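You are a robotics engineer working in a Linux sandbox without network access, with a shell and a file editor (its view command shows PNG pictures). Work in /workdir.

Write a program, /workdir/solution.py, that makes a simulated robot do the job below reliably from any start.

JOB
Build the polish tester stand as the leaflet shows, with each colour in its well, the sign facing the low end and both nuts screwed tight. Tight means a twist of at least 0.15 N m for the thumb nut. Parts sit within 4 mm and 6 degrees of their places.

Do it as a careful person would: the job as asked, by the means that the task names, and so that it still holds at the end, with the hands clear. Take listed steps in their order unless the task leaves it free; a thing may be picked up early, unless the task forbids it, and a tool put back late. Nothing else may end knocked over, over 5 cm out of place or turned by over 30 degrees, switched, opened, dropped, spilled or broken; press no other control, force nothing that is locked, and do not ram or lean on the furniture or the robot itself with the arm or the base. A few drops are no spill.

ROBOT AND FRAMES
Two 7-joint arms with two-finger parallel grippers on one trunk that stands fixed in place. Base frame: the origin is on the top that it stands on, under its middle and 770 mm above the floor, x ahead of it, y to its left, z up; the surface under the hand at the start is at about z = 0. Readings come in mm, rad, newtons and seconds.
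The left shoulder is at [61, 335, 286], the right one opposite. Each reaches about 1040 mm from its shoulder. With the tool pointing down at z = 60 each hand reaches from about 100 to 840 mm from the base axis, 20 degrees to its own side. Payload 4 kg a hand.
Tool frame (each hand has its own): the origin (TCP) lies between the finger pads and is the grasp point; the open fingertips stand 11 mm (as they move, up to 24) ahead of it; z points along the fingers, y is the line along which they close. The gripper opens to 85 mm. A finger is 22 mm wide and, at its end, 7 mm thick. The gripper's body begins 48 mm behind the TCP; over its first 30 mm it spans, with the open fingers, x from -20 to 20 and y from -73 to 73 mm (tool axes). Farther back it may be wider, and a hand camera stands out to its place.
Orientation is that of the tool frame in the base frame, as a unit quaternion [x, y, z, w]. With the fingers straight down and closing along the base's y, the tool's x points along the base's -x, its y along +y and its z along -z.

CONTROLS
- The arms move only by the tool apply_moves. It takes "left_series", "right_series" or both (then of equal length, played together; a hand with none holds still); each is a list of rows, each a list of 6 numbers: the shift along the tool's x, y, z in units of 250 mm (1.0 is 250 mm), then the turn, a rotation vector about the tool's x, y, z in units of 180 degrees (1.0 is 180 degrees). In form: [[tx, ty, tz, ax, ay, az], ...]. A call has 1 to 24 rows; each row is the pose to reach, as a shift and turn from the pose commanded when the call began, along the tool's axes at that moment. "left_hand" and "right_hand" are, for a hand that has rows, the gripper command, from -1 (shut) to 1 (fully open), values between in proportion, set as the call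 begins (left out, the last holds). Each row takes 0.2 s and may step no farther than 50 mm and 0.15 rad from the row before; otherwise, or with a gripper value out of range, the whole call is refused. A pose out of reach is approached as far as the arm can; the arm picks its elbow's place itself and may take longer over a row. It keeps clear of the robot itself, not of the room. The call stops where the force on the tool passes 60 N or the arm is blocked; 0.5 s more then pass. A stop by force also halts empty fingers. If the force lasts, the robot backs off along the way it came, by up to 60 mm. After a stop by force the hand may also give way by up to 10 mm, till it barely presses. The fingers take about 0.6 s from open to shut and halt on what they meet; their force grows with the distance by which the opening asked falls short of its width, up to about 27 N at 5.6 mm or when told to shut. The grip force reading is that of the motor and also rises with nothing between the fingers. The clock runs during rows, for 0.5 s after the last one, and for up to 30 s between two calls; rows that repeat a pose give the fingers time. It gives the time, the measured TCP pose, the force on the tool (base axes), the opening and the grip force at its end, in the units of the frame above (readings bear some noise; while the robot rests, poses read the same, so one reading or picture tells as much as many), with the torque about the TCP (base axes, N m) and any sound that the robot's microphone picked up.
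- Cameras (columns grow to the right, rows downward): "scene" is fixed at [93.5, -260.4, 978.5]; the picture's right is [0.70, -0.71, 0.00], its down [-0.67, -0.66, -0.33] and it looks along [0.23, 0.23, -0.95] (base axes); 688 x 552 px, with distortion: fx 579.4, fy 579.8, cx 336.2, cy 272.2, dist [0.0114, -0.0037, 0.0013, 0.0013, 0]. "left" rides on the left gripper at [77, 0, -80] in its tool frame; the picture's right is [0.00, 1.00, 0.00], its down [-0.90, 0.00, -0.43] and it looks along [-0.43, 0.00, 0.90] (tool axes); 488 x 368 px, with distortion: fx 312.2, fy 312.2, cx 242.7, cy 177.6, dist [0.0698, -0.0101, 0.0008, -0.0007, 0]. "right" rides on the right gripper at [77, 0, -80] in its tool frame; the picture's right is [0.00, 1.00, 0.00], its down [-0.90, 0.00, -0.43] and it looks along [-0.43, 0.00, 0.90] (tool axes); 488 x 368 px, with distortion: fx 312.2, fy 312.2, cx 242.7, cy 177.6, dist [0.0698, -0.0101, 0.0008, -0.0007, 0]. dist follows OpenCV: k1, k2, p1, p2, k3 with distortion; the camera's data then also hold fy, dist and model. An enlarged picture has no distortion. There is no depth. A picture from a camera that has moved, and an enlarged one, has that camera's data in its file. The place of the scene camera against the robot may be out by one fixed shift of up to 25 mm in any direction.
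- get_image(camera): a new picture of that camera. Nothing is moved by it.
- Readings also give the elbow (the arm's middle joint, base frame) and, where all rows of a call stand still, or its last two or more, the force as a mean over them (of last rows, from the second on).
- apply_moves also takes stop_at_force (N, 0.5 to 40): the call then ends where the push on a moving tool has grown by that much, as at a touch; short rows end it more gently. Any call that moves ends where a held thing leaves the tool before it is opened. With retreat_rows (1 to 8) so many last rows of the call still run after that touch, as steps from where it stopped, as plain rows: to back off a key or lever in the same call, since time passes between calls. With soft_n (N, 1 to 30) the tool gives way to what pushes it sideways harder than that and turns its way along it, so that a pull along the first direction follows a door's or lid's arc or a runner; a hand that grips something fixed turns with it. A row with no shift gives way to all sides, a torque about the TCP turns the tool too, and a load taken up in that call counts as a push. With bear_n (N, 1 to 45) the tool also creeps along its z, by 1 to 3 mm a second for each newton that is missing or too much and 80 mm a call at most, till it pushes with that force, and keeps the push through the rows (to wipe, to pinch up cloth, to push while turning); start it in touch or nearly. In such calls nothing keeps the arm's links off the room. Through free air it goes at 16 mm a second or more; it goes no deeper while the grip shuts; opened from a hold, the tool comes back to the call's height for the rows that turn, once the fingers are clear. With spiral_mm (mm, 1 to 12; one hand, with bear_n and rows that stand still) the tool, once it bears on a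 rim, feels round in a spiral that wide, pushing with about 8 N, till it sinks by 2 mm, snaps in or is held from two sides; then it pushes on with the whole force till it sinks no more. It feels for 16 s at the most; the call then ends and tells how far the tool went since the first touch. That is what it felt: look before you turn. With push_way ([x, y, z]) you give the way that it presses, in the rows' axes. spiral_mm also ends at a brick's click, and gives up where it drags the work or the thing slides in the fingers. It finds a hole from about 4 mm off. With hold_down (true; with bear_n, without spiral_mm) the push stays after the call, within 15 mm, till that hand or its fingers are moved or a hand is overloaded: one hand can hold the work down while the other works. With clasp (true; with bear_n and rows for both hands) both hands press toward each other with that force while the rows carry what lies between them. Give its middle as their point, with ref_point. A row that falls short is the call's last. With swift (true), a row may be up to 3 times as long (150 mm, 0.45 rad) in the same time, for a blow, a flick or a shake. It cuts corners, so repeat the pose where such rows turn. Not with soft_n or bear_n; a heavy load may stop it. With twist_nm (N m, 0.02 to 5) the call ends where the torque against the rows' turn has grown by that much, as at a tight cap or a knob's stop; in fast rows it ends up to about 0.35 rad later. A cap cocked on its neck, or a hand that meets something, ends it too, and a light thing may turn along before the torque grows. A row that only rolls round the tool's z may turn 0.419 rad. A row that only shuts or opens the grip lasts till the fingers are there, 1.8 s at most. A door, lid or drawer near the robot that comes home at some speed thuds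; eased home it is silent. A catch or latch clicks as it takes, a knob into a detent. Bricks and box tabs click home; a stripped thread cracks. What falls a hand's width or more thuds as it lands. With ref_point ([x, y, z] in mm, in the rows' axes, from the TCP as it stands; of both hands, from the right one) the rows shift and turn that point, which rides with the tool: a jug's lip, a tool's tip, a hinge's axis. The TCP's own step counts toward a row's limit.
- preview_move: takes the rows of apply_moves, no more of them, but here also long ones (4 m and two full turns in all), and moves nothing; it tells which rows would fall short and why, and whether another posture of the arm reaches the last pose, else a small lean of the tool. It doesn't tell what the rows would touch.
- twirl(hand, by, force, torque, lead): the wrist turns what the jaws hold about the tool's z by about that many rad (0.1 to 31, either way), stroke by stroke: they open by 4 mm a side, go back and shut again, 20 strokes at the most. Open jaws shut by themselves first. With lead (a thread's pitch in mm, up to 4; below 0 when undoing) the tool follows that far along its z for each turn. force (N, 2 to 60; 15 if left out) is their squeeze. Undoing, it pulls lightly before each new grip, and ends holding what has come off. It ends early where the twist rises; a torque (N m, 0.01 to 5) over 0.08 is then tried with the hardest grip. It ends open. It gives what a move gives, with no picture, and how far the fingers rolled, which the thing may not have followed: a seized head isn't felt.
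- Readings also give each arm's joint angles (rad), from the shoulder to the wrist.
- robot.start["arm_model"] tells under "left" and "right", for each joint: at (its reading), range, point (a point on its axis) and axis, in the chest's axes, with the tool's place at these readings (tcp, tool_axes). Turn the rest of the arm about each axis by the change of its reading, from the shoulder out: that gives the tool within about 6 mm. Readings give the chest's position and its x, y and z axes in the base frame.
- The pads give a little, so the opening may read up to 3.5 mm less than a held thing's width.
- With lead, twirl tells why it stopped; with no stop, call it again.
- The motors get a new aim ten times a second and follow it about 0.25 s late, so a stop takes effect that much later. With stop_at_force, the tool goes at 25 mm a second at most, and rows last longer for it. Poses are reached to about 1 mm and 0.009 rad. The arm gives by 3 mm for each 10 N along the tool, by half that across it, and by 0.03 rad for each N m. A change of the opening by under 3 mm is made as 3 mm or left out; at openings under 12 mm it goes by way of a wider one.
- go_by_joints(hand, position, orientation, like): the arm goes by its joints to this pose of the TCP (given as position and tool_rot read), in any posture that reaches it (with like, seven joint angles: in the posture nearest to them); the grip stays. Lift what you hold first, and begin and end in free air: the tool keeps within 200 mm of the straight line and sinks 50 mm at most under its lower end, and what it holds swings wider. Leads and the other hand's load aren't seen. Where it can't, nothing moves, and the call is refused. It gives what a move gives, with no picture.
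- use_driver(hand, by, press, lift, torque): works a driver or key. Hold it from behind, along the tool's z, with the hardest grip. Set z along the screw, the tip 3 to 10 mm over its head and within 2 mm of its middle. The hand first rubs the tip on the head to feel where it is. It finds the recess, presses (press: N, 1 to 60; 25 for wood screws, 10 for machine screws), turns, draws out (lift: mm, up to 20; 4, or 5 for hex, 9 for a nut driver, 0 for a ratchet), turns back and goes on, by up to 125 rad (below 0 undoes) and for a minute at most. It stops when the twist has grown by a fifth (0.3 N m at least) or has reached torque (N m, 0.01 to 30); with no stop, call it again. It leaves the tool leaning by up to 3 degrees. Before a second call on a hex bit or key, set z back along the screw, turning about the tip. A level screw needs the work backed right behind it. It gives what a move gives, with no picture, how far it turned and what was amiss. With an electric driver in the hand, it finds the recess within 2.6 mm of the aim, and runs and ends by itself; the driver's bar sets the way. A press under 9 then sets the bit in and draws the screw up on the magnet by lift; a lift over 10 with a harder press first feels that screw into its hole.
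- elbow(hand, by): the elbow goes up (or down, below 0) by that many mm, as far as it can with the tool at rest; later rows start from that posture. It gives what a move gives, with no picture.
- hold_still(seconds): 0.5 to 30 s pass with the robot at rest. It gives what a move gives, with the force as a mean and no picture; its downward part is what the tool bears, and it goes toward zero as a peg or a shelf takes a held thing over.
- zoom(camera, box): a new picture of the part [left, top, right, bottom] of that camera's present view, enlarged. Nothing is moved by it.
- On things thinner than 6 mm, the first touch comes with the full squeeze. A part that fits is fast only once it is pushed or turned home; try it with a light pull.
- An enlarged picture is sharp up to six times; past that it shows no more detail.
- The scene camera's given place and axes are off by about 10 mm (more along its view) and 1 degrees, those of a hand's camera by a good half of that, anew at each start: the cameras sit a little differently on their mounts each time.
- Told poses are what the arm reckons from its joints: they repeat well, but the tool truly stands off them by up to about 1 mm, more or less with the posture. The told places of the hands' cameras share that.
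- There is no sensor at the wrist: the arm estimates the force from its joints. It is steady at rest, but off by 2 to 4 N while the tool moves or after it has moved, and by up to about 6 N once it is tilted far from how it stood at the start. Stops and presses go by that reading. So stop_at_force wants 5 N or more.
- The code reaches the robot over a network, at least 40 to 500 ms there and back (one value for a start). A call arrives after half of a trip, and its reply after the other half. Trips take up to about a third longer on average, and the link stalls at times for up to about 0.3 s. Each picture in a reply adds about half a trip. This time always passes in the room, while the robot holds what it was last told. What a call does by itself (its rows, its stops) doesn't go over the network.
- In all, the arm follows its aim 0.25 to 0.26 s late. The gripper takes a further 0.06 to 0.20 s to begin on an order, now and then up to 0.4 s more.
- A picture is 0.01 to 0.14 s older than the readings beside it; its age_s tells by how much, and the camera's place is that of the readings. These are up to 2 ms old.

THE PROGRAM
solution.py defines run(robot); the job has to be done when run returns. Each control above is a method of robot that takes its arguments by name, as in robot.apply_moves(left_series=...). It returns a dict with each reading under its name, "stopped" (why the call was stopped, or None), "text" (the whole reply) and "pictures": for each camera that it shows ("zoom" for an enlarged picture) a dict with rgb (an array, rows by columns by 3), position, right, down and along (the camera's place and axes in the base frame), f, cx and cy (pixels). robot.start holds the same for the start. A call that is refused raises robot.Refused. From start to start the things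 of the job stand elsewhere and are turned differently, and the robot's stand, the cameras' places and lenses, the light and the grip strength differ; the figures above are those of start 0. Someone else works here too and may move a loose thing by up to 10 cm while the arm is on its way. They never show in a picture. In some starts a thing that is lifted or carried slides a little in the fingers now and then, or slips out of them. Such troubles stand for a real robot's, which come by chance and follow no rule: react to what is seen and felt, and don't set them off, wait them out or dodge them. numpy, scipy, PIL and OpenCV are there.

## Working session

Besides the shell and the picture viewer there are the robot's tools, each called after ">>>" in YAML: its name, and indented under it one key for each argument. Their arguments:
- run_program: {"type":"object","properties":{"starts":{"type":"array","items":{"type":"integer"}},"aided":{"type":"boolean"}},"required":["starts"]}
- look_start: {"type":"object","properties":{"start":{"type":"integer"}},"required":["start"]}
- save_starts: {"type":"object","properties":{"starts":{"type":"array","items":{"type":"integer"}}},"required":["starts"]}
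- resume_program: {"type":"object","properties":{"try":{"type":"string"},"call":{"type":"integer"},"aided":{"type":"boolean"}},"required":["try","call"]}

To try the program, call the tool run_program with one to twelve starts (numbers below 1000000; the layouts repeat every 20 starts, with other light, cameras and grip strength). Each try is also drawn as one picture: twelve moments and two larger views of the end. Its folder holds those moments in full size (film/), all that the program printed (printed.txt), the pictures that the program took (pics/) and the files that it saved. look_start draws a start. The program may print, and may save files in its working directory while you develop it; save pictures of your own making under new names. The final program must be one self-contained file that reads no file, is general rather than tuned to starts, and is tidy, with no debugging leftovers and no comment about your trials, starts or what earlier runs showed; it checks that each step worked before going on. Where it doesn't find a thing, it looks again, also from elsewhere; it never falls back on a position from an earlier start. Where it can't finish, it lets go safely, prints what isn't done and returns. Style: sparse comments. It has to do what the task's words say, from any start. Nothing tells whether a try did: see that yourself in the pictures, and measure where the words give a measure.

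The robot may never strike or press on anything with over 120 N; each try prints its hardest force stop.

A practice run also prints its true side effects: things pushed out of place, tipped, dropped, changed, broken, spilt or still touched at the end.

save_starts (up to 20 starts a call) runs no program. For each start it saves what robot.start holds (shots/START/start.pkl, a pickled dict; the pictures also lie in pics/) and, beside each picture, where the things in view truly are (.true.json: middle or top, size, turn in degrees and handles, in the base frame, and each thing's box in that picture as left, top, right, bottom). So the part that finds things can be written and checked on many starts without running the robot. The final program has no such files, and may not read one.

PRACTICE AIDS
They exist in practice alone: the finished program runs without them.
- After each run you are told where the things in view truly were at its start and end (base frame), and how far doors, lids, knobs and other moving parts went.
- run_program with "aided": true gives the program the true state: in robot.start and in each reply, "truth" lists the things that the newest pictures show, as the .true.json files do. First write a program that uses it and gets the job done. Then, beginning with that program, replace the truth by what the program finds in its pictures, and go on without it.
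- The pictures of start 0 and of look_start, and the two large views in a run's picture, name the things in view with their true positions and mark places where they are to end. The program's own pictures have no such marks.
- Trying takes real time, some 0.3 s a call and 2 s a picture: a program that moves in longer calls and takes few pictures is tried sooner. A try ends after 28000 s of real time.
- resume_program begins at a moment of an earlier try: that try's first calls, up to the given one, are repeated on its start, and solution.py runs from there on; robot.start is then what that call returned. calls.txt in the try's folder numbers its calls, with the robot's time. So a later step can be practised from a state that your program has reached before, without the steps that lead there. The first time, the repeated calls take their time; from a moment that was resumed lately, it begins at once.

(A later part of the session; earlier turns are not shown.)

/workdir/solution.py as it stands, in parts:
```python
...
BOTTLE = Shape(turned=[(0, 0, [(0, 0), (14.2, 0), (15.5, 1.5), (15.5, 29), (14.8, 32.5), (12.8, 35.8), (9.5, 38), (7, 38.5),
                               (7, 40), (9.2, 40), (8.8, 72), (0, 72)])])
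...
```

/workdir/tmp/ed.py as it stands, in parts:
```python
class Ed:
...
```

```bash
cd /workdir && sed -n 1,330p src/h_job.py
```

```text
# ---------------------------------------------------------------- getting about

GLANCES = np.array([rz(roll) @ DOWN @ ry(pitch) @ rx(lean) for roll in rad(np.arange(0, 360, 15))
                    for pitch in rad(np.arange(-3, 4) * 12.7) for lean in rad(np.arange(-3, 4) * 12.7)])
SIDESTEPS = np.concatenate([np.zeros((1, 3))] + [r * ring(12) for r in range(8, 100, 8)])
ESCAPES = 40 * unit(np.array([UP, -UP] + [d + rise * UP for d in ring(8) for rise in (-1, 0, 1)]))
DETOURS = sorted({(*np.rint(r * d[:2]), z) for d in ring(8) for r in (0, 40, 90, 150, 230) for z in (0, 70, 160)}, key=np.linalg.norm)
POSTS = np.array([far * unit(d + rise * UP) for d in ring(24)[1:11] for far, rise in ((430, 0.62), (530, 0.62), (640, 0.62), (680, 1.0))])


class Unfinished(Exception):
    """The job can't go on."""


class Mover:
    def __init__(self, robot):
        self.robot, self.scene, self.setbacks = robot, Scene(), 0
        self.arms = [Arm(robot, hand) for hand in HANDS]
        self.arms[0].other, self.arms[1].other = self.arms[::-1]

    def whim(self, *size):
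        """Random costs that grow with the setbacks in a row, so that a way that fails isn't chosen again and again."""
        return np.random.default_rng(self.setbacks).random(size) * 0.4 * np.clip(self.setbacks - 1, 0, 4)

    def nearer(self, p):
        """The arm on whose side a point lies."""
        return self.arms[int(p[1] + 300 * np.diff(self.whim(2))[0] < 0)]

    def ceiling(self, arm):
        """The height above which a hand may travel."""
        return 32 + max([FLOOR_Z + STUD_Z] + [b.heights[1] for b in self.scene.known(self.scene.leaflet, arm.held)])

    def leeway(self, arm, poses):
        """How much more than it must a hand, with its load, keeps from the fixtures and the other shoulder at these poses."""
        fixtures = self.scene.fixtures() + [arm.other.housing]
        load = clearance(carry(np.array(poses) @ arm.grasp, arm.held.shape.skin), 12, fixtures) if arm.held else 60
        return min(room_for(arm, poses, 85.0, 0.0, fixtures), load) - 18

    def eased(self, arm, T, shifts):
        """Pose T with the first of these shifts that brings it within reach and into open air."""
        poses = np.repeat(T[None], len(shifts), 0)
        poses[:, :3, 3] += shifts
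        slack = arm.solve(poses)[1]
        return next((P for P in poses[slack > min(0.02, slack.max() - 0.01)] if self.leeway(arm, [P]) > 0), T)

    def column(self, arm, T):
        """The way up from pose T to above everything, as straight as the arm's reach allows."""
        rise = self.ceiling(arm) - arm.lowest(T)
        path, steps = [T], int(np.ceil(max(rise - 8, 0) / 45))
        for _ in range(steps):
            path.append(self.eased(arm, at(z=rise / steps) @ path[-1], SIDESTEPS))
        return path

    def aloft(self, arm, T):
        return self.column(arm, T)[-1]

    def route(self, arm, start, goal):
        """The paths up, across above everything, and down. The way across bends round fixtures and, if it can, the other arm."""
        up, down = self.column(arm, start), self.column(arm, goal)[::-1]
        direct = np.array(arm.sweep(up[-1], down[0]))
        direct[1:-1, 2, 3] += np.maximum(0, self.ceiling(arm) - arm.lowest(direct[1:-1]))
        bulge = np.minimum(1, 2 * np.sin(np.linspace(0, np.pi, len(direct))))
        margins = lambda P: np.array([self.leeway(arm, P), 400 * arm.solve(P)[1].min() - 8, arm.spacing(P) - 25])
        needed, least = np.minimum(0, margins(direct[[0, -1]]) - 3), np.inf
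        for shift in DETOURS:
            path = direct.copy()
            path[:, :3, 3] += np.outer(bulge, shift)
            cost = np.maximum(0, needed - margins(path)) @ (10, 10, 1) + np.linalg.norm(shift) / 20
            if cost < least:
                least, across = cost, list(path[1:])
            if least <= np.linalg.norm(shift) / 20:
                break
        return up, across, down

    def follow(self, arm, route, gap):
        up, across, down = route
        if arm.is_cramped:
            if len(up) > 1:
                arm.go(up)
            arm.straighten()
            up, across, down = self.route(arm, arm.T, down[-1])
        arm.watching = False
        arm.go(up, across, down, gap=gap, brisk=len(up) == len(down) == 1)

    def travel(self, arm, goal, gap=None):
        """Takes a hand to a pose. The other arm gets out of the way first."""
        route = self.route(arm, arm.T, goal)
        if arm.spacing(sum(route, []), self.column(arm.other, arm.other.T)) < 30 + 20 * min(self.setbacks, 3):
            self.park(arm.other, sum(route, []))
            route = self.route(arm, arm.T, goal)
        self.follow(arm, route, gap)

    def vantage(self, arm, target, distance, along=None, twist=None, aim=-0.2, tries=None):
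        """A pose from which the camera has the target in view, looking along a direction if one is given, or None."""
        eye = arm.camera @ arm.mount
        poses, rays = GLANCES.copy(), GLANCES[:, :3, :3] @ eye[:3, :3] @ unit([0, aim, 1])
        poses[:, :3, 3] = target - distance * rays - poses[:, :3, :3] @ eye[:3, 3]
        farther = np.maximum(0, self.ceiling(arm) - arm.lowest(poses)) / np.maximum(-rays[:, 2], 0.1)
        poses[:, :3, 3] -= farther[:, None] * rays
        joints, slack = arm.solve(poses)
        cost = farther / 400 + 0.3 * np.abs(joints[:, 6] - (arm.joints[6] if twist is None else twist)) + 0.03 / (np.abs(slack) + 0.01)
        cost += np.maximum(0, 330 - np.linalg.norm((poses[:, :3, 3] - arm.other.shoulder)[:, :2], axis=1)) / 120 + self.whim(len(poses))
        cost += 1.5 * np.arccos(np.clip(-poses[:, 2, 2], -1, 1)) if along is None else 4 * np.linalg.norm(rays - unit(along), axis=1)
        ranked = poses[[k for k in np.argsort(cost) if slack[k] > 0.04]]
        return next((T for T in ranked[:tries] if self.leeway(arm, [T]) > 0), None)

    def behold(self, arm, target, distance, points=None, **wishes):
        """Goes to where a target can be seen from and takes a picture."""
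        T = self.vantage(arm, np.asarray(target, float), distance, **wishes)
        if T is None:
            raise Setback("there is nowhere to look at it from")
        self.travel(arm, T)
        return arm.look(points, 30.0)

    def merit_as_watcher(self, arm, T, path, axis):
        """How well an arm at pose T keeps clear of the other one's path, sees the end of it, and looks along a level axis."""
        eye, spot = place(T @ arm.camera, (0, 0, 0)), place(path[-1], (0, 0, 30)) + 30 * ring(6)
        hidden = [b.shape.hides(carry(inv(b.T), spot), place(inv(b.T), eye), 10) for b in arm.links(T)[:2] + arm.other.links(path[-1])]
        facing = 0.75 if axis is None else min(0.75, abs(unit((self.scene.centre - eye)[:2]) @ axis[:2]))
        return min(arm.spacing([T], path), 50) / 30 + facing - np.any(hidden, 0).mean()

    def park(self, arm, path, axis=None, insist=True):
        """Takes an arm to a post at its own side, with its camera on the stand. The other arm goes first if it bars the way."""
        posts = []
        for offset, whim in zip(POSTS * (1, arm.side, 1), self.whim(len(POSTS))):
            T = self.vantage(arm, self.scene.centre, np.linalg.norm(offset), -offset, twist=0, aim=0.35, tries=20)
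            if T is not None:
                effort = np.linalg.norm(offset) + 0.3 * abs(offset[0]) + 0.2 * apart(arm.T, T)[0] + max(0, 200 - T[0, 3])
                posts.append((self.merit_as_watcher(arm, T, [arm.other.T, *path], axis) - effort / 2000 - whim / 2, T))
        if not posts:
            raise Setback(f"there is nowhere for the {arm.hand} arm to wait")
        post = max(posts, key=lambda post: post[0])[1]
        route = self.route(arm, arm.T, post)
        if insist and arm.spacing(route[0] + route[1]) < min(12, arm.spacing([arm.T]) - 3):
            self.park(arm.other, sum(route, []), insist=False)
            route = self.route(arm, arm.T, post)
        self.follow(arm, route, None if arm.held or len(route[0]) > 1 else 85)
        arm.straighten()
        arm.watching, arm.axis = not arm.held, axis

    def post_watcher(self, arm, path, axis):
        """Has the other arm watch the stand, along a level axis if one is given, while this one follows a path to its work."""
        other = arm.other
        tried = axis is None or (other.axis is not None and abs(other.axis @ axis) > 0.95)
        if not other.watching or self.merit_as_watcher(other, other.T, path, None if tried else axis) < 2.1:
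            self.park(other, path, axis)

    def sidestep(self, arm):
        """Takes a hand a step away from the rest of the robot, as far as the things round it allow."""
        things = self.scene.obstacles(arm.held)
        room = lambda T: min(room_for(arm, [T], arm.gap, arm.gap, things), 5 + 100 * min(0, arm.solve(T)[1]),
                             clearance(carry(T @ arm.grasp, arm.held.shape.skin), 5, things) if arm.held else 5)
        for rank in range(4):
            steps, least = [at(*shift) @ arm.T for shift in ESCAPES], room(arm.T) - 0.5
            steps = [T for T in steps if all(room(between(arm.T, T, s)) > least for s in (0.25, 0.5, 0.75, 1))]
            steps.sort(key=lambda T: -min(arm.spacing([T]), self.leeway(arm, [T]) + 10))
            if rank >= len(steps) or not arm.play([steps[rank]] * 2):
                return

    def withdraw(self):
        """Backs the hands off from whatever they are close to."""
        for arm in self.arms:
            if arm.lowest(arm.T) < self.ceiling(arm) - 20:
                with suppress(Setback):
                    arm.go(at(z=25) @ arm.T if arm.held else arm.T @ at(z=-25))
        if any(arm.balked for arm in self.arms):
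            for arm in self.arms:
                with suppress(Setback, self.robot.Refused):
                    self.sidestep(arm)
                arm.balked = False


# ---------------------------------------------------------------- looking for things

class Looker(Mover):
    def survey(self):
        scene = self.scene
        wide = [self.behold(arm, (310, 265 * arm.side - 35, 0), 540, along=-UP, twist=0, aim=0) for arm in self.arms[::-1]]
        for _ in range(3):
            scene.base.T = search(wide, [Body(BASE, UPRIGHT, "brown")], headings_for(BASE, UPRIGHT), (100, -300), (520, 300), count=1)[0][1]
            x, y, _ = scene.base.middle
            close = []
            for arm in self.arms:
                wide.append(self.behold(arm, (330, y + 260 * arm.side - 30, 0), 540, along=-UP, twist=arm.side * QUARTER, aim=0))
                for twist in arm.side * np.array([QUARTER, 0, -QUARTER]):
                    close.append(self.behold(arm, (x, y, FLOOR_Z), 335, scene.base.points, along=-UP, twist=twist, aim=-0.05))
            wide.append(self.behold(arm, (x + 170, y - 40, 0), 520, along=(0.25, 0.1, -1), twist=0, aim=0))
            if self.calibrate(wide, close):
                break
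        else:
            raise Unfinished("the base or its gold strip wasn't found")
        scene.find_all(wide)
        for y in (-330, 330, 0):
            if any(b.T is None for b in [scene.leaflet, *scene.boards, *scene.parts]):
                arm = self.nearer(np.array([400, y, 0]))
                wide.append(self.behold(arm, (340, y, 0), 560, along=-UP, twist=-arm.side * QUARTER, aim=0))
                scene.find_all(wide)
        scene.map_table(wide)

    def calibrate(self, wide, close):
        """Finds how the cameras sit on the hands, and which way the base faces. Tells if that worked."""
        base, pairs = self.scene.base, []
        for view in close:
            seen = sight_base(view, base.T)
            pairs += [(view, base, *pair[2:]) for pair in pair_edges([view], [seen], [], 0.5)] if seen else []
        if any(sum(pair[0].arm is arm for pair in pairs) < 2 for arm in self.arms):
            return False
        groups = [[v for v in wide + close if v.arm is arm] for arm in self.arms]
        mounts = [Freedom(views, [v.told for v in views], (4, 4, 10), 0.4) for views in groups]
        freedoms = [*mounts, Freedom([base], base.T, (20, 20, 0.3), (0.05, 0.05, 5)), *(Freedom([v], v.told, 0.4, 0.08) for v in wide + close)]
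        for trust in (100, 10, 1):
            adjust(pairs, freedoms, trust=trust)
        fit(wide + close, [base], freedoms, reaches=(3, 2, 1, 0.6))
        for arm, mount in zip(self.arms, mounts):
            arm.mount = pose(mount.moved[:3], turn(mount.moved[3:])) @ arm.mount
        for view in wide + close:
            view.T = view.told @ view.arm.mount
        front, back = (np.mean([gold_strip(v, base.T @ rz(a)) for v in close]) for a in (0, np.pi))
        base.T = base.T @ rz(np.pi * (back > front))
        return agreement(close, base, within=1.0)[0] > 0.45 and abs(front - back) > 0.04

    def circle(self, target, distance):
        """Pictures of a place from above and from three sides."""
        arm = self.nearer(target)
        rays = [-UP] + [0.7 * d - UP for d in ring(3) * (-1, arm.side, 1)]
        return [self.behold(arm, target, distance, along=ray, aim=-0.1) for ray in rays]

    def seek(self, part, fallen=False):
        """Looks for a part round where it was last, lying in any way, then all over the table."""
        scene, (x, y, _) = self.scene, self.scene.base.middle
        if part.last is not None:
            target = np.r_[np.clip(part.last[:2], (130, -540), (560, 540)), 30]
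            if not fallen and self.setbacks < 2:
                scene.locate(part, [self.behold(self.nearer(target), target, 420, aim=-0.1)], target[:2] - 150, target[:2] + 150)
            if part.T is None:
                scene.rediscover(part, self.circle(target, 400), target)
        for target in (x, y, 0), (310, y - 290, 0), (310, y + 270, 0), (200, 0, 0), (500, y - 250, 0), (500, y + 250, 0):
            if part.T is None:
                arm = self.nearer(np.array(target))
                scene.locate(part, [self.behold(arm, target, 500, along=(0, s / 5, -1), twist=s * QUARTER, aim=-0.1) for s in (arm.side, -arm.side)])
                if part.T is not None:
                    target = part.middle
                    scene.rediscover(part, self.circle(target, 360), target)
        if part.T is None:
            raise Setback("it wasn't found")

    def find_stand(self, arm):
        for twist in (None, -arm.side * QUARTER, arm.side * QUARTER):
            if self.scene.follow_stand(self.behold(arm, self.scene.base.middle, 480, twist=twist)):
                return
        raise Setback("the stand isn't where it was")

    def read_sign(self, sign):
        """Looks at the sign's faces till it has seen the lettering, and turns its frame to suit."""
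        faces = [sign.T, sign.T @ rz(np.pi)]
        for k in 2 * sorted((0, 1), key=lambda k: faces[k][0, 1] + 3 * faces[k][2, 1]):
            arm = self.nearer(sign.middle)
            view = self.behold(arm, sign.middle, 330, sign.points, along=0.6 * faces[k][:3, 1] - UP, aim=-0.05)
            trial = Body(SIGN, faces[k])
            if self.scene.settle(trial, [view], self.scene.known(sign, self.scene.leaflet)) < 0.3:
                sign.forget()
                raise Setback("it isn't where it was")
            if place(inv(trial.T), view.T[:3, 3])[1] < -40 and lettering(view, trial.T) > 35:
                sign.T = trial.T
                return
        raise Setback("its lettering wasn't seen")

    def both_views(self, arm, points):
        """Close pictures of some points at the stand from the working hand and the watching one. The stand is fitted to them."""
        own = arm.look(points, 25.0)
        shown = self.scene.fit_stand([own], 4.0)
        if shown is not None and shown < 0.3:
            raise Setback("the stand doesn't look as expected")
        far = arm.other.look(points, 35.0)
        arm.other.watching = self.scene.line_up(far)
        return [own, far] if arm.other.watching else [own]

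    def inspect(self):
        """Looks the stand over from all sides. Parts that don't sit as they should no longer count as fitted."""
        scene = self.scene
        views = self.circle(scene.base.middle + 60 * UP, 440)
        if not scene.follow_stand(views[0]):
            self.find_stand(views[0].arm)
        views = [view for view in views if scene.line_up(view)] or views
        for part in scene.order[::-1]:
            if part in scene.stand and not scene.is_pinned(part) and not scene.verify(part, views):
                print(f"{part.name}: it doesn't sit in its place")


# ---------------------------------------------------------------- the job

# How far above its seat a part meets what takes it.
ENTRY = {SIDE: 14.0, BRACE: 36.0, TRAY: 14.0, BOTTLE: 12.0, SIGN: 19.0, NUT: 11.0}
# How a side enters its slot, one end first: shift across and along, height of that end over the rim, slant in degrees.
LEAD_IN = [(0, 2.5, 3, 2), (0, 2.5, -0.5, 2), (0, 2.5, -2.5, 2)] + [(x, 2.5, -2.5, 2) for x in (2, 4, 2, 0, -2, -4, -2, 0, 1.5, 0)]
LEAD_IN += [(0, 0, -2.5, 2), (0, -1.5, -2.5, 2), (0, -1.5, -4.5, 2), (0, -1.5, -7, 2), (0, -1, -7, 1), (0, 0, -7, 0)]
STROKE, RUN_DOWN = rad(110), 24     # the roll of one stroke, and more strokes than a nut needs to come down


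def shortfall(part, seat):
    """How far the higher end of a part is above its seat."""
    return (part.points - carry(seat, part.shape.edges[:, 0]))[:, 2].max()


def watch_axis(part, tool):
    """The direction from which a long part's slide between the fingers shows."""
    return None if part.shape in ROUND else unit(tool[:3, 1] * (1, 1, 0))


class Job(Looker):
    fallen = hemmed = None

    # ---- taking and leaving

    def choose(self, part, final):
        """The next pick and place for a part: on its way to its seat, or else just out of the way."""
        scene, shape = self.scene, part.shape
        allowed = (lambda G: G[:, 2, 2] < -0.999) if shape is NUT and final else None
        way = lambda goals, spots: plan(self.arms, shape, part.T, goals, spots, scene.obstacles(part), self.whim, allowed)
        if final:
            leg = way([scene.seat(part)], []) or way([scene.seat(part)], scene.spots_for(part))
        else:
            leg = way(scene.spots_for(part), [])
        if leg is None:
            self.hemmed = part
            raise Setback("there is no way to take it")
        leg.final &= final
        return leg
```

```bash
cd /workdir && sed -n 330,622p src/h_job.py
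```

```text
        return leg

    def take(self, part, final=True):
        scene, shape = self.scene, part.shape
        if shape is SIGN and final:
            self.read_sign(part)
        leg = self.choose(part, final)
        arm, before = leg.arm, part.T
        far = self.behold(arm, part.middle, 330, twist=arm.solve(leg.start @ leg.G)[0][6])
        scene.update(far)
        if part.T is None or scene.settle(part, [far], scene.known(part, scene.leaflet)) < 0.2:
            part.T = before
            part.forget()
            raise Setback("it isn't where it was")
        if np.linalg.norm(part.middle - place(before, shape.middle)) > 25:
            raise Setback("it has been moved")
        leg = self.choose(part, final)
        arm, gap = leg.arm, opening(leg.width)
        if leg.final:
            self.post_watcher(arm, sum(self.route(arm, leg.start @ leg.G, leg.end @ leg.G), []), watch_axis(part, leg.end @ leg.G))
        self.travel(arm, leg.start @ leg.G @ at(z=-BACK), gap)
        if scene.study(part, [far, arm.look(part.points)]) < 0.35:
            part.forget()
            raise Setback("it doesn't look as expected")
        if scene.is_home(part):
            return
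        T = nearest_twin(shape, part.T, leg.start)
        tool = T @ leg.G
        if apart(T, leg.start)[1] > 0.25 or room_for(arm, stations(tool), gap, leg.width, scene.obstacles(part)) < 0:
            raise Setback("it lies otherwise than it seemed")
        arm.go(tool @ at(z=-BACK * 0.75))
        if arm.feel(tool, 9.0) and apart(arm.T, tool)[0] > 3:
            raise Setback("the fingers met something")
        arm.grip(0)
        if abs(arm.gap - leg.width) > 4:
            arm.grip(gap)
            part.forget()
            raise Setback("the fingers didn't shut on it")
        arm.held, arm.grasp, arm.leg, part.strokes = part, inv(leg.G), leg, 0
        arm.go(at(z=30) @ arm.T)

    def fit_load(self, arm, views):
        """Finds how the held part sits between the fingers, where it may have slid. Returns how well its edges agree."""
        share = self.scene.refit(arm.held, views, arm.T @ at(z=6), -UP)
        arm.grasp = inv(arm.T) @ arm.held.T
        return share

    def can_leave(self, arm, T):
        """Whether the arm can set its load down at pose T and get away."""
        tool = T @ inv(arm.grasp)
        poses, width = stations(tool), arm.leg.width
        return arm.solve(poses[:3])[1].min() > -0.03 and room_for(arm, poses, opening(width), width, self.scene.obstacles(arm.held)) > -0.5

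    def release(self, arm):
        arm.held = None
        arm.grip(opening(arm.leg.width))
        arm.go(arm.T @ at(z=-BACK))

    def landing(self, arm, spot):
        """The pose in which the load is set on a spot: squarely if the hand can make up for how it has slid, or else as it hangs."""
        if self.can_leave(arm, spot):
            return spot
        square, hung = (Body(arm.held.shape, T) for T in (spot, spot @ arm.leg.G @ arm.grasp))
        return at(z=square.heights[0] - hung.heights[0]) @ hung.T

    def put_down(self, arm):
        """Leaves the held part on a free spot."""
        scene, part = self.scene, arm.held
        spots = [] if arm.leg.final or arm.leg.end is None else [arm.leg.end]
        spots += [twin for T in scene.spots_for(part) for twin in twins(part.shape, T)]
        spot = next((T for squarely in (True, False) for T in spots if self.can_leave(arm, T if squarely else self.landing(arm, T))), None)
        if spot is None:
            raise Unfinished(f"there is nowhere to put the {part.name} down")
        arm.leg.abandon()
        T = self.landing(arm, spot)
        self.travel(arm, self.aloft(arm, T @ inv(arm.grasp)))
        scene.update(arm.look(), part)
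        if not self.can_leave(arm, T) or min(b.gap_to(carry(T, part.shape.skin)) for b in scene.known(part)) < 5:
            raise Setback("the spot isn't free")
        self.travel(arm, at(z=45) @ T @ inv(arm.grasp))
        self.fit_load(arm, [arm.look(part.points)])
        T = self.landing(arm, spot)
        if not arm.feel(at(z=15) @ T @ inv(arm.grasp), 7.0):
            arm.feel(at(z=-8) @ T @ inv(arm.grasp), 6.0, 1.5)
        if part.T[2, 3] - T[2, 3] > 17 + 7 * min(self.setbacks, 3):
            raise Setback("it met something on its way down")
        self.release(arm)
        part.T = spot
        if scene.settle(part, [arm.look(part.points, 25.0)], scene.known(part, scene.leaflet)) < 0.3:
            part.forget()

    # ---- fitting parts

    def aim(self, arm):
        """Measures the held part against the stand. Tells if the pictures leave no doubt."""
        part = arm.held
        views = self.both_views(arm, np.r_[part.points, carry(self.scene.seat(part), part.shape.edges[:, 0])])
        share = self.fit_load(arm, views)
        if share < 0.3:
            if arm.leg.doubted:
                arm.leg.abandon()
            arm.leg.doubted = True
            raise Setback("it doesn't look as expected between the fingers")
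        return share > 0.5

    def lower(self, arm, seat, entry, depth):
        """Brings the held part down to within some depth of its seat, working it in wherever it meets a rim."""
        part, tool, (across, along) = arm.held, seat @ inv(arm.grasp), self.scene.base.T[:3, :2].T
        if part.shape is SIDE:
            path = [seat @ at(x, y - 67, entry + z) @ rx(rad(a)) @ at(y=67) @ inv(arm.grasp) for x, y, z, a in LEAD_IN]
            if arm.feel(path[0], 10.0):
                return
            arm.play(path[1:], stop_at_force=12)
        elif arm.feel(at(z=entry + 4) @ tool, 10.0):
            return
        for _ in range(5):
            arm.feel(at(z=-3) @ tool, 7.0, 2.0)
            short, sweeps = shortfall(part, seat), [3 * along, 3.5 * across]
            if part.shape is BRACE:
                sweeps = [2.5 * along, 4 * along] if short > 18 else [4 * across, 6 * across]
            elif part.shape is NUT:
                sweeps += [2.3 * (along + across), 2.3 * (along - across)]
            if short < depth or part.shape is SIDE or not arm.wiggle(sweeps):
                break
            tool = at(*((arm.T @ arm.grasp)[:2, 3] - seat[:2, 3])) @ seat @ inv(arm.grasp)

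    def insert(self, arm):
        scene, part, leg = self.scene, arm.held, arm.leg
        entry = ENTRY[part.shape] + 20 * (part.shape is TRAY and part.slot[1, 3] < 0)
        depth = 6.7 if part.shape is NUT else 3.0
        seat = lambda: nearest_twin(part.shape, scene.seat(part), leg.end)
        above = lambda z: at(z=z) @ seat() @ inv(arm.grasp)
        self.travel(arm, self.aloft(arm, above(entry)))
        view = arm.look()
        in_place = scene.follow_stand(view)
        scene.update(view, part)
        if not in_place and not (arm.other.watching and scene.line_up(arm.other.look(scene.base.points, 35.0))):
            self.find_stand(arm.other)
        self.post_watcher(arm, self.column(arm, above(0))[::-1], watch_axis(part, above(0)))
        self.travel(arm, above(entry + 36))
        sure = self.aim(arm) and np.dot(apart(arm.T, above(entry + 36)), (1, 150)) < 5
        for attempt in range(5):
            if not self.can_leave(arm, seat()):
                break
            if attempt or not sure:
                clear = entry + 9 - part.heights[0] + seat()[2, 3]
                if clear > 2:
                    arm.go(at(z=clear) @ arm.T)
                arm.feel(above(entry + 9), 10.0)
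                self.aim(arm)
            self.lower(arm, seat(), entry, depth)
            if shortfall(part, seat()) < depth + 3:
                self.aim(arm)
                if shortfall(part, seat()) < depth:
                    return
        arm.go(at(z=entry + 9) @ arm.T)
        leg.abandon()
        raise Setback("it doesn't go in from this grip")

    def screw(self, nut):
        """Turns a nut that sits on its stud, in strokes that keep clear of the sign, till it is tight. Returns the arm that did it."""
        scene, width = self.scene, HOLDS[NUT][0][2]
        gap, hold = width + 9, at(z=8 + fingertip(width)) @ DOWN
        arc = lambda G: np.array([scene.seat(nut) @ G @ rz(a) for a in np.linspace(-STROKE / 2, STROKE / 2, 6)])
        ease = lambda arm, G: (min(arm.solve(arc(G))[1].min(), 0.25) - 0.1 * arm.watching
                               + min(room_for(arm, arc(G), gap, width, scene.obstacles(nut)), 2) / 10)
        arm, G = max(((arm, hold @ rz(a)) for arm in self.arms for a in (0, np.pi)), key=lambda way: ease(*way))
        self.post_watcher(arm, self.column(arm, arc(G)[0])[::-1], None)
        for _ in range(6):
            self.travel(arm, arc(G)[0] @ at(z=-BACK), gap)
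            views = self.both_views(arm, np.r_[nut.points, nut.points - 40 * UP])
            if not nut.strokes and scene.refit(nut, views, nut.T, UP) < 0.3:
                nut.forget()
            if not scene.is_home(nut):
                raise Setback("it isn't on its stud")
            if self.turn_nut(arm, nut, arc(G), width, gap):
                arm.go(arm.T @ at(z=-BACK))
                nut.T = scene.seat(nut)
                return arm
        raise Setback("it doesn't get tight")

    def turn_nut(self, arm, nut, arc, width, gap):
        """Gives a nut some strokes. It is tight if it bears a set torque, or if it is down and halts stroke after stroke."""
        arm.go(arc[0] @ at(z=-20))
        if arm.feel(arc[0], 9.0):
            raise Setback("the fingers met something")
        halts = 0
        for _ in range(7):
            arm.grip(0)
            if abs(arm.gap - width) > 4:
                arm.grip(gap)
                nut.forget()
                raise Setback("the fingers didn't shut on it")
            nut.strokes += 1
            if arm.play(list(arc[1:]), twist_nm=0.28):
                halts += nut.strokes > RUN_DOWN
                arm.roll(arc[1], gap)
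                if arm.tighten(0.2 if halts else 0.3) or halts > 3:
                    return True
            arm.roll(arc[0], gap)
        return False

    def confirm(self, part, arm):
        """Checks in close pictures that a part sits in its place, and counts it to the stand."""
        scene = self.scene
        if arm is None:
            arm = self.nearer(part.middle)
            self.behold(arm, part.middle, 300)
            self.post_watcher(arm, [arm.T], watch_axis(part, part.T @ rz(QUARTER * (part.shape is SIDE))))
        if not scene.verify(part, self.both_views(arm, part.points)):
            raise Setback("it doesn't sit in its place")
        self.setbacks = 0

    def advance(self, part):
        """Takes the next step toward having a part fitted."""
        scene = self.scene
        arm = next((arm for arm in self.arms if arm.held), None)
        if arm and arm.held is part and arm.leg.final:
            self.insert(arm)
            self.release(arm)
        elif arm:
            return self.put_down(arm)
        elif self.fallen:
            fallen, self.fallen = self.fallen, None
            near = np.linalg.norm((fallen.last - scene.base.middle)[:2]) < 230
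            with suppress(Setback):
                self.seek(fallen, True)
            return self.inspect() if near else None
        elif self.hemmed:
            hemmed, self.hemmed = self.hemmed, None
            neighbour = scene.neighbour(hemmed) if self.setbacks % 2 == 0 else None
            return self.take(neighbour, final=False) if neighbour else hemmed.forget()
        elif part.T is None:
            return self.seek(part)
        elif scene.is_home(part):
            self.find_stand(self.nearer(scene.base.middle))
            part.T = scene.seat(part)
        else:
            stray = next((p for p in scene.parts if p is not part and scene.is_in_the_way(p)), None)
            return self.take(stray or part, final=stray is None)
        self.confirm(part, self.screw(part) if part.shape is NUT else arm)

    def build(self):
        tries = Counter()
        while not self.attempt("survey", tries, self.survey):
            pass
        for _ in range(3):
            while todo := self.scene.todo():
                self.attempt(todo[0], tries, self.advance, todo[0])
            while not self.attempt("inspection", tries, self.inspect):
                pass
            if not self.scene.todo():
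                return
        raise Unfinished("the stand doesn't pass its inspection")

    def attempt(self, what, tries, step, *arguments):
        """Runs a step and tells if it went through."""
        name = getattr(what, "name", what)
        tries[what] += 1
        if tries[what] > (30 if isinstance(what, Body) else 4):
            raise Unfinished(f"too many attempts for the {name}")
        try:
            step(*arguments)
            return True
        except (Setback, self.robot.Refused) as why:
            print(f"{name}: {why}")
            self.fallen, self.setbacks = getattr(why, "part", self.fallen), self.setbacks + 1
            self.withdraw()
            return False

    def finish(self):
        """Lets go of whatever is still held and takes the hands clear."""
        for arm in self.arms:
            for _ in range(3):
                with suppress(Setback, Unfinished, self.robot.Refused):
                    if arm.held:
                        self.put_down(arm)
            with suppress(Setback, self.robot.Refused):
                if arm.held:
                    arm.feel(at(z=-arm.held.heights[0]) @ arm.T, 6.0, 20.0)
                    self.release(arm)
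        for arm in self.arms:
            with suppress(Setback, self.robot.Refused):
                arm.go(self.column(arm, arm.T), gap=None if arm.held else opening(min(arm.gap, 71)))


def run(robot):
    job = Job(robot)
    try:
        job.build()
    except Unfinished as why:
        print(f"Stopped: {why}. Not fitted: {', '.join(part.name for part in job.scene.todo()) or 'nothing that was seen'}.")
    job.finish()
```

```bash
cd /workdir && python3 - <<'E'
exec(open('tmp/ed.py').read())
with Ed('src/e_scene.py') as r:
    r("(share > 0.6 and part.shape is not BOTTLE)","(share > 0.6 and (part.shape is not BOTTLE or part in self.stand))")
E
python3 build.py final && wc solution.py && grep -n "open(\|pickle\|import \|CONFIG\|RESUME\|truth\|sleep" solution.py; python3 -m pyflakes solution.py 2>&1 | head; sed -n 1,95p solution.py; cp -r src tmp/src_026
```

```text
  2121  14776 111676 solution.py
1:from collections import Counter
2:from contextlib import suppress
3:from functools import cached_property, lru_cache
5:import cv2
6:import numpy as np
7:from scipy.ndimage import uniform_filter
8:from scipy.spatial.transform import Rotation
9:from scipy.stats import qmc
python3.13: No module named pyflakes
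from collections import Counter
from contextlib import suppress
from functools import cached_property, lru_cache

import cv2
import numpy as np
from scipy.ndimage import uniform_filter
from scipy.spatial.transform import Rotation
from scipy.stats import qmc

HANDS = ("left", "right")
UP = np.array([0.0, 0.0, 1.0])
rad = np.radians


# ---------------------------------------------------------------- geometry

def unit(v):
    v = np.asarray(v, float)
    return v / (np.linalg.norm(v, axis=-1, keepdims=True) + 1e-12)


def wrap(a):
    return (a + np.pi) % (2 * np.pi) - np.pi


def pose(p=(0, 0, 0), R=np.eye(3)):
    T = np.eye(4)
    T[:3, :3], T[:3, 3] = R, p
    return T


def turn(w):
    return Rotation.from_rotvec(w).as_matrix()


def turn_of(R):
    return Rotation.from_matrix(R[..., :3, :3]).as_rotvec()


def rx(a):
    return pose(R=turn([a, 0, 0]))


def ry(a):
    return pose(R=turn([0, a, 0]))


def rz(a):
    return pose(R=turn([0, 0, a]))


def at(x=0.0, y=0.0, z=0.0):
    return pose((x, y, z))


def inv(T):
    return pose(-T[:3, :3].T @ T[:3, 3], T[:3, :3].T)


def carry(T, P):
    """Points P (n, 3) taken through one pose or a stack of poses."""
    return np.asarray(P, float) @ np.swapaxes(T[..., :3, :3], -1, -2) + T[..., None, :3, 3]


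def place(T, p):
    return T[:3, :3] @ np.asarray(p, float) + T[:3, 3]


def heading(T):
    return np.arctan2(T[1, 0], T[0, 0])


def apart(A, B):
    """Distance (mm) and angle (rad) between two poses."""
    return np.linalg.norm(A[:3, 3] - B[:3, 3]), np.linalg.norm(turn_of(A[:3, :3].T @ B[:3, :3]))


def between(A, B, s):
    w = turn_of(A[:3, :3].T @ B[:3, :3])
    return pose(A[:3, 3] * (1 - s) + B[:3, 3] * s, A[:3, :3] @ turn(w * s))


def swing_to(a, b):
    """The smallest turn, as a rotation vector, that takes direction a to direction b."""
    n = np.cross(a, b)
    return unit(n) * np.arctan2(np.linalg.norm(n, axis=-1), np.sum(a * b, axis=-1))[..., None]


DOWN = rx(np.pi)


# ---------------------------------------------------------------- shapes (mm, origin under the part)

def box(x0, x1, y0, y1, z0, z1):
```

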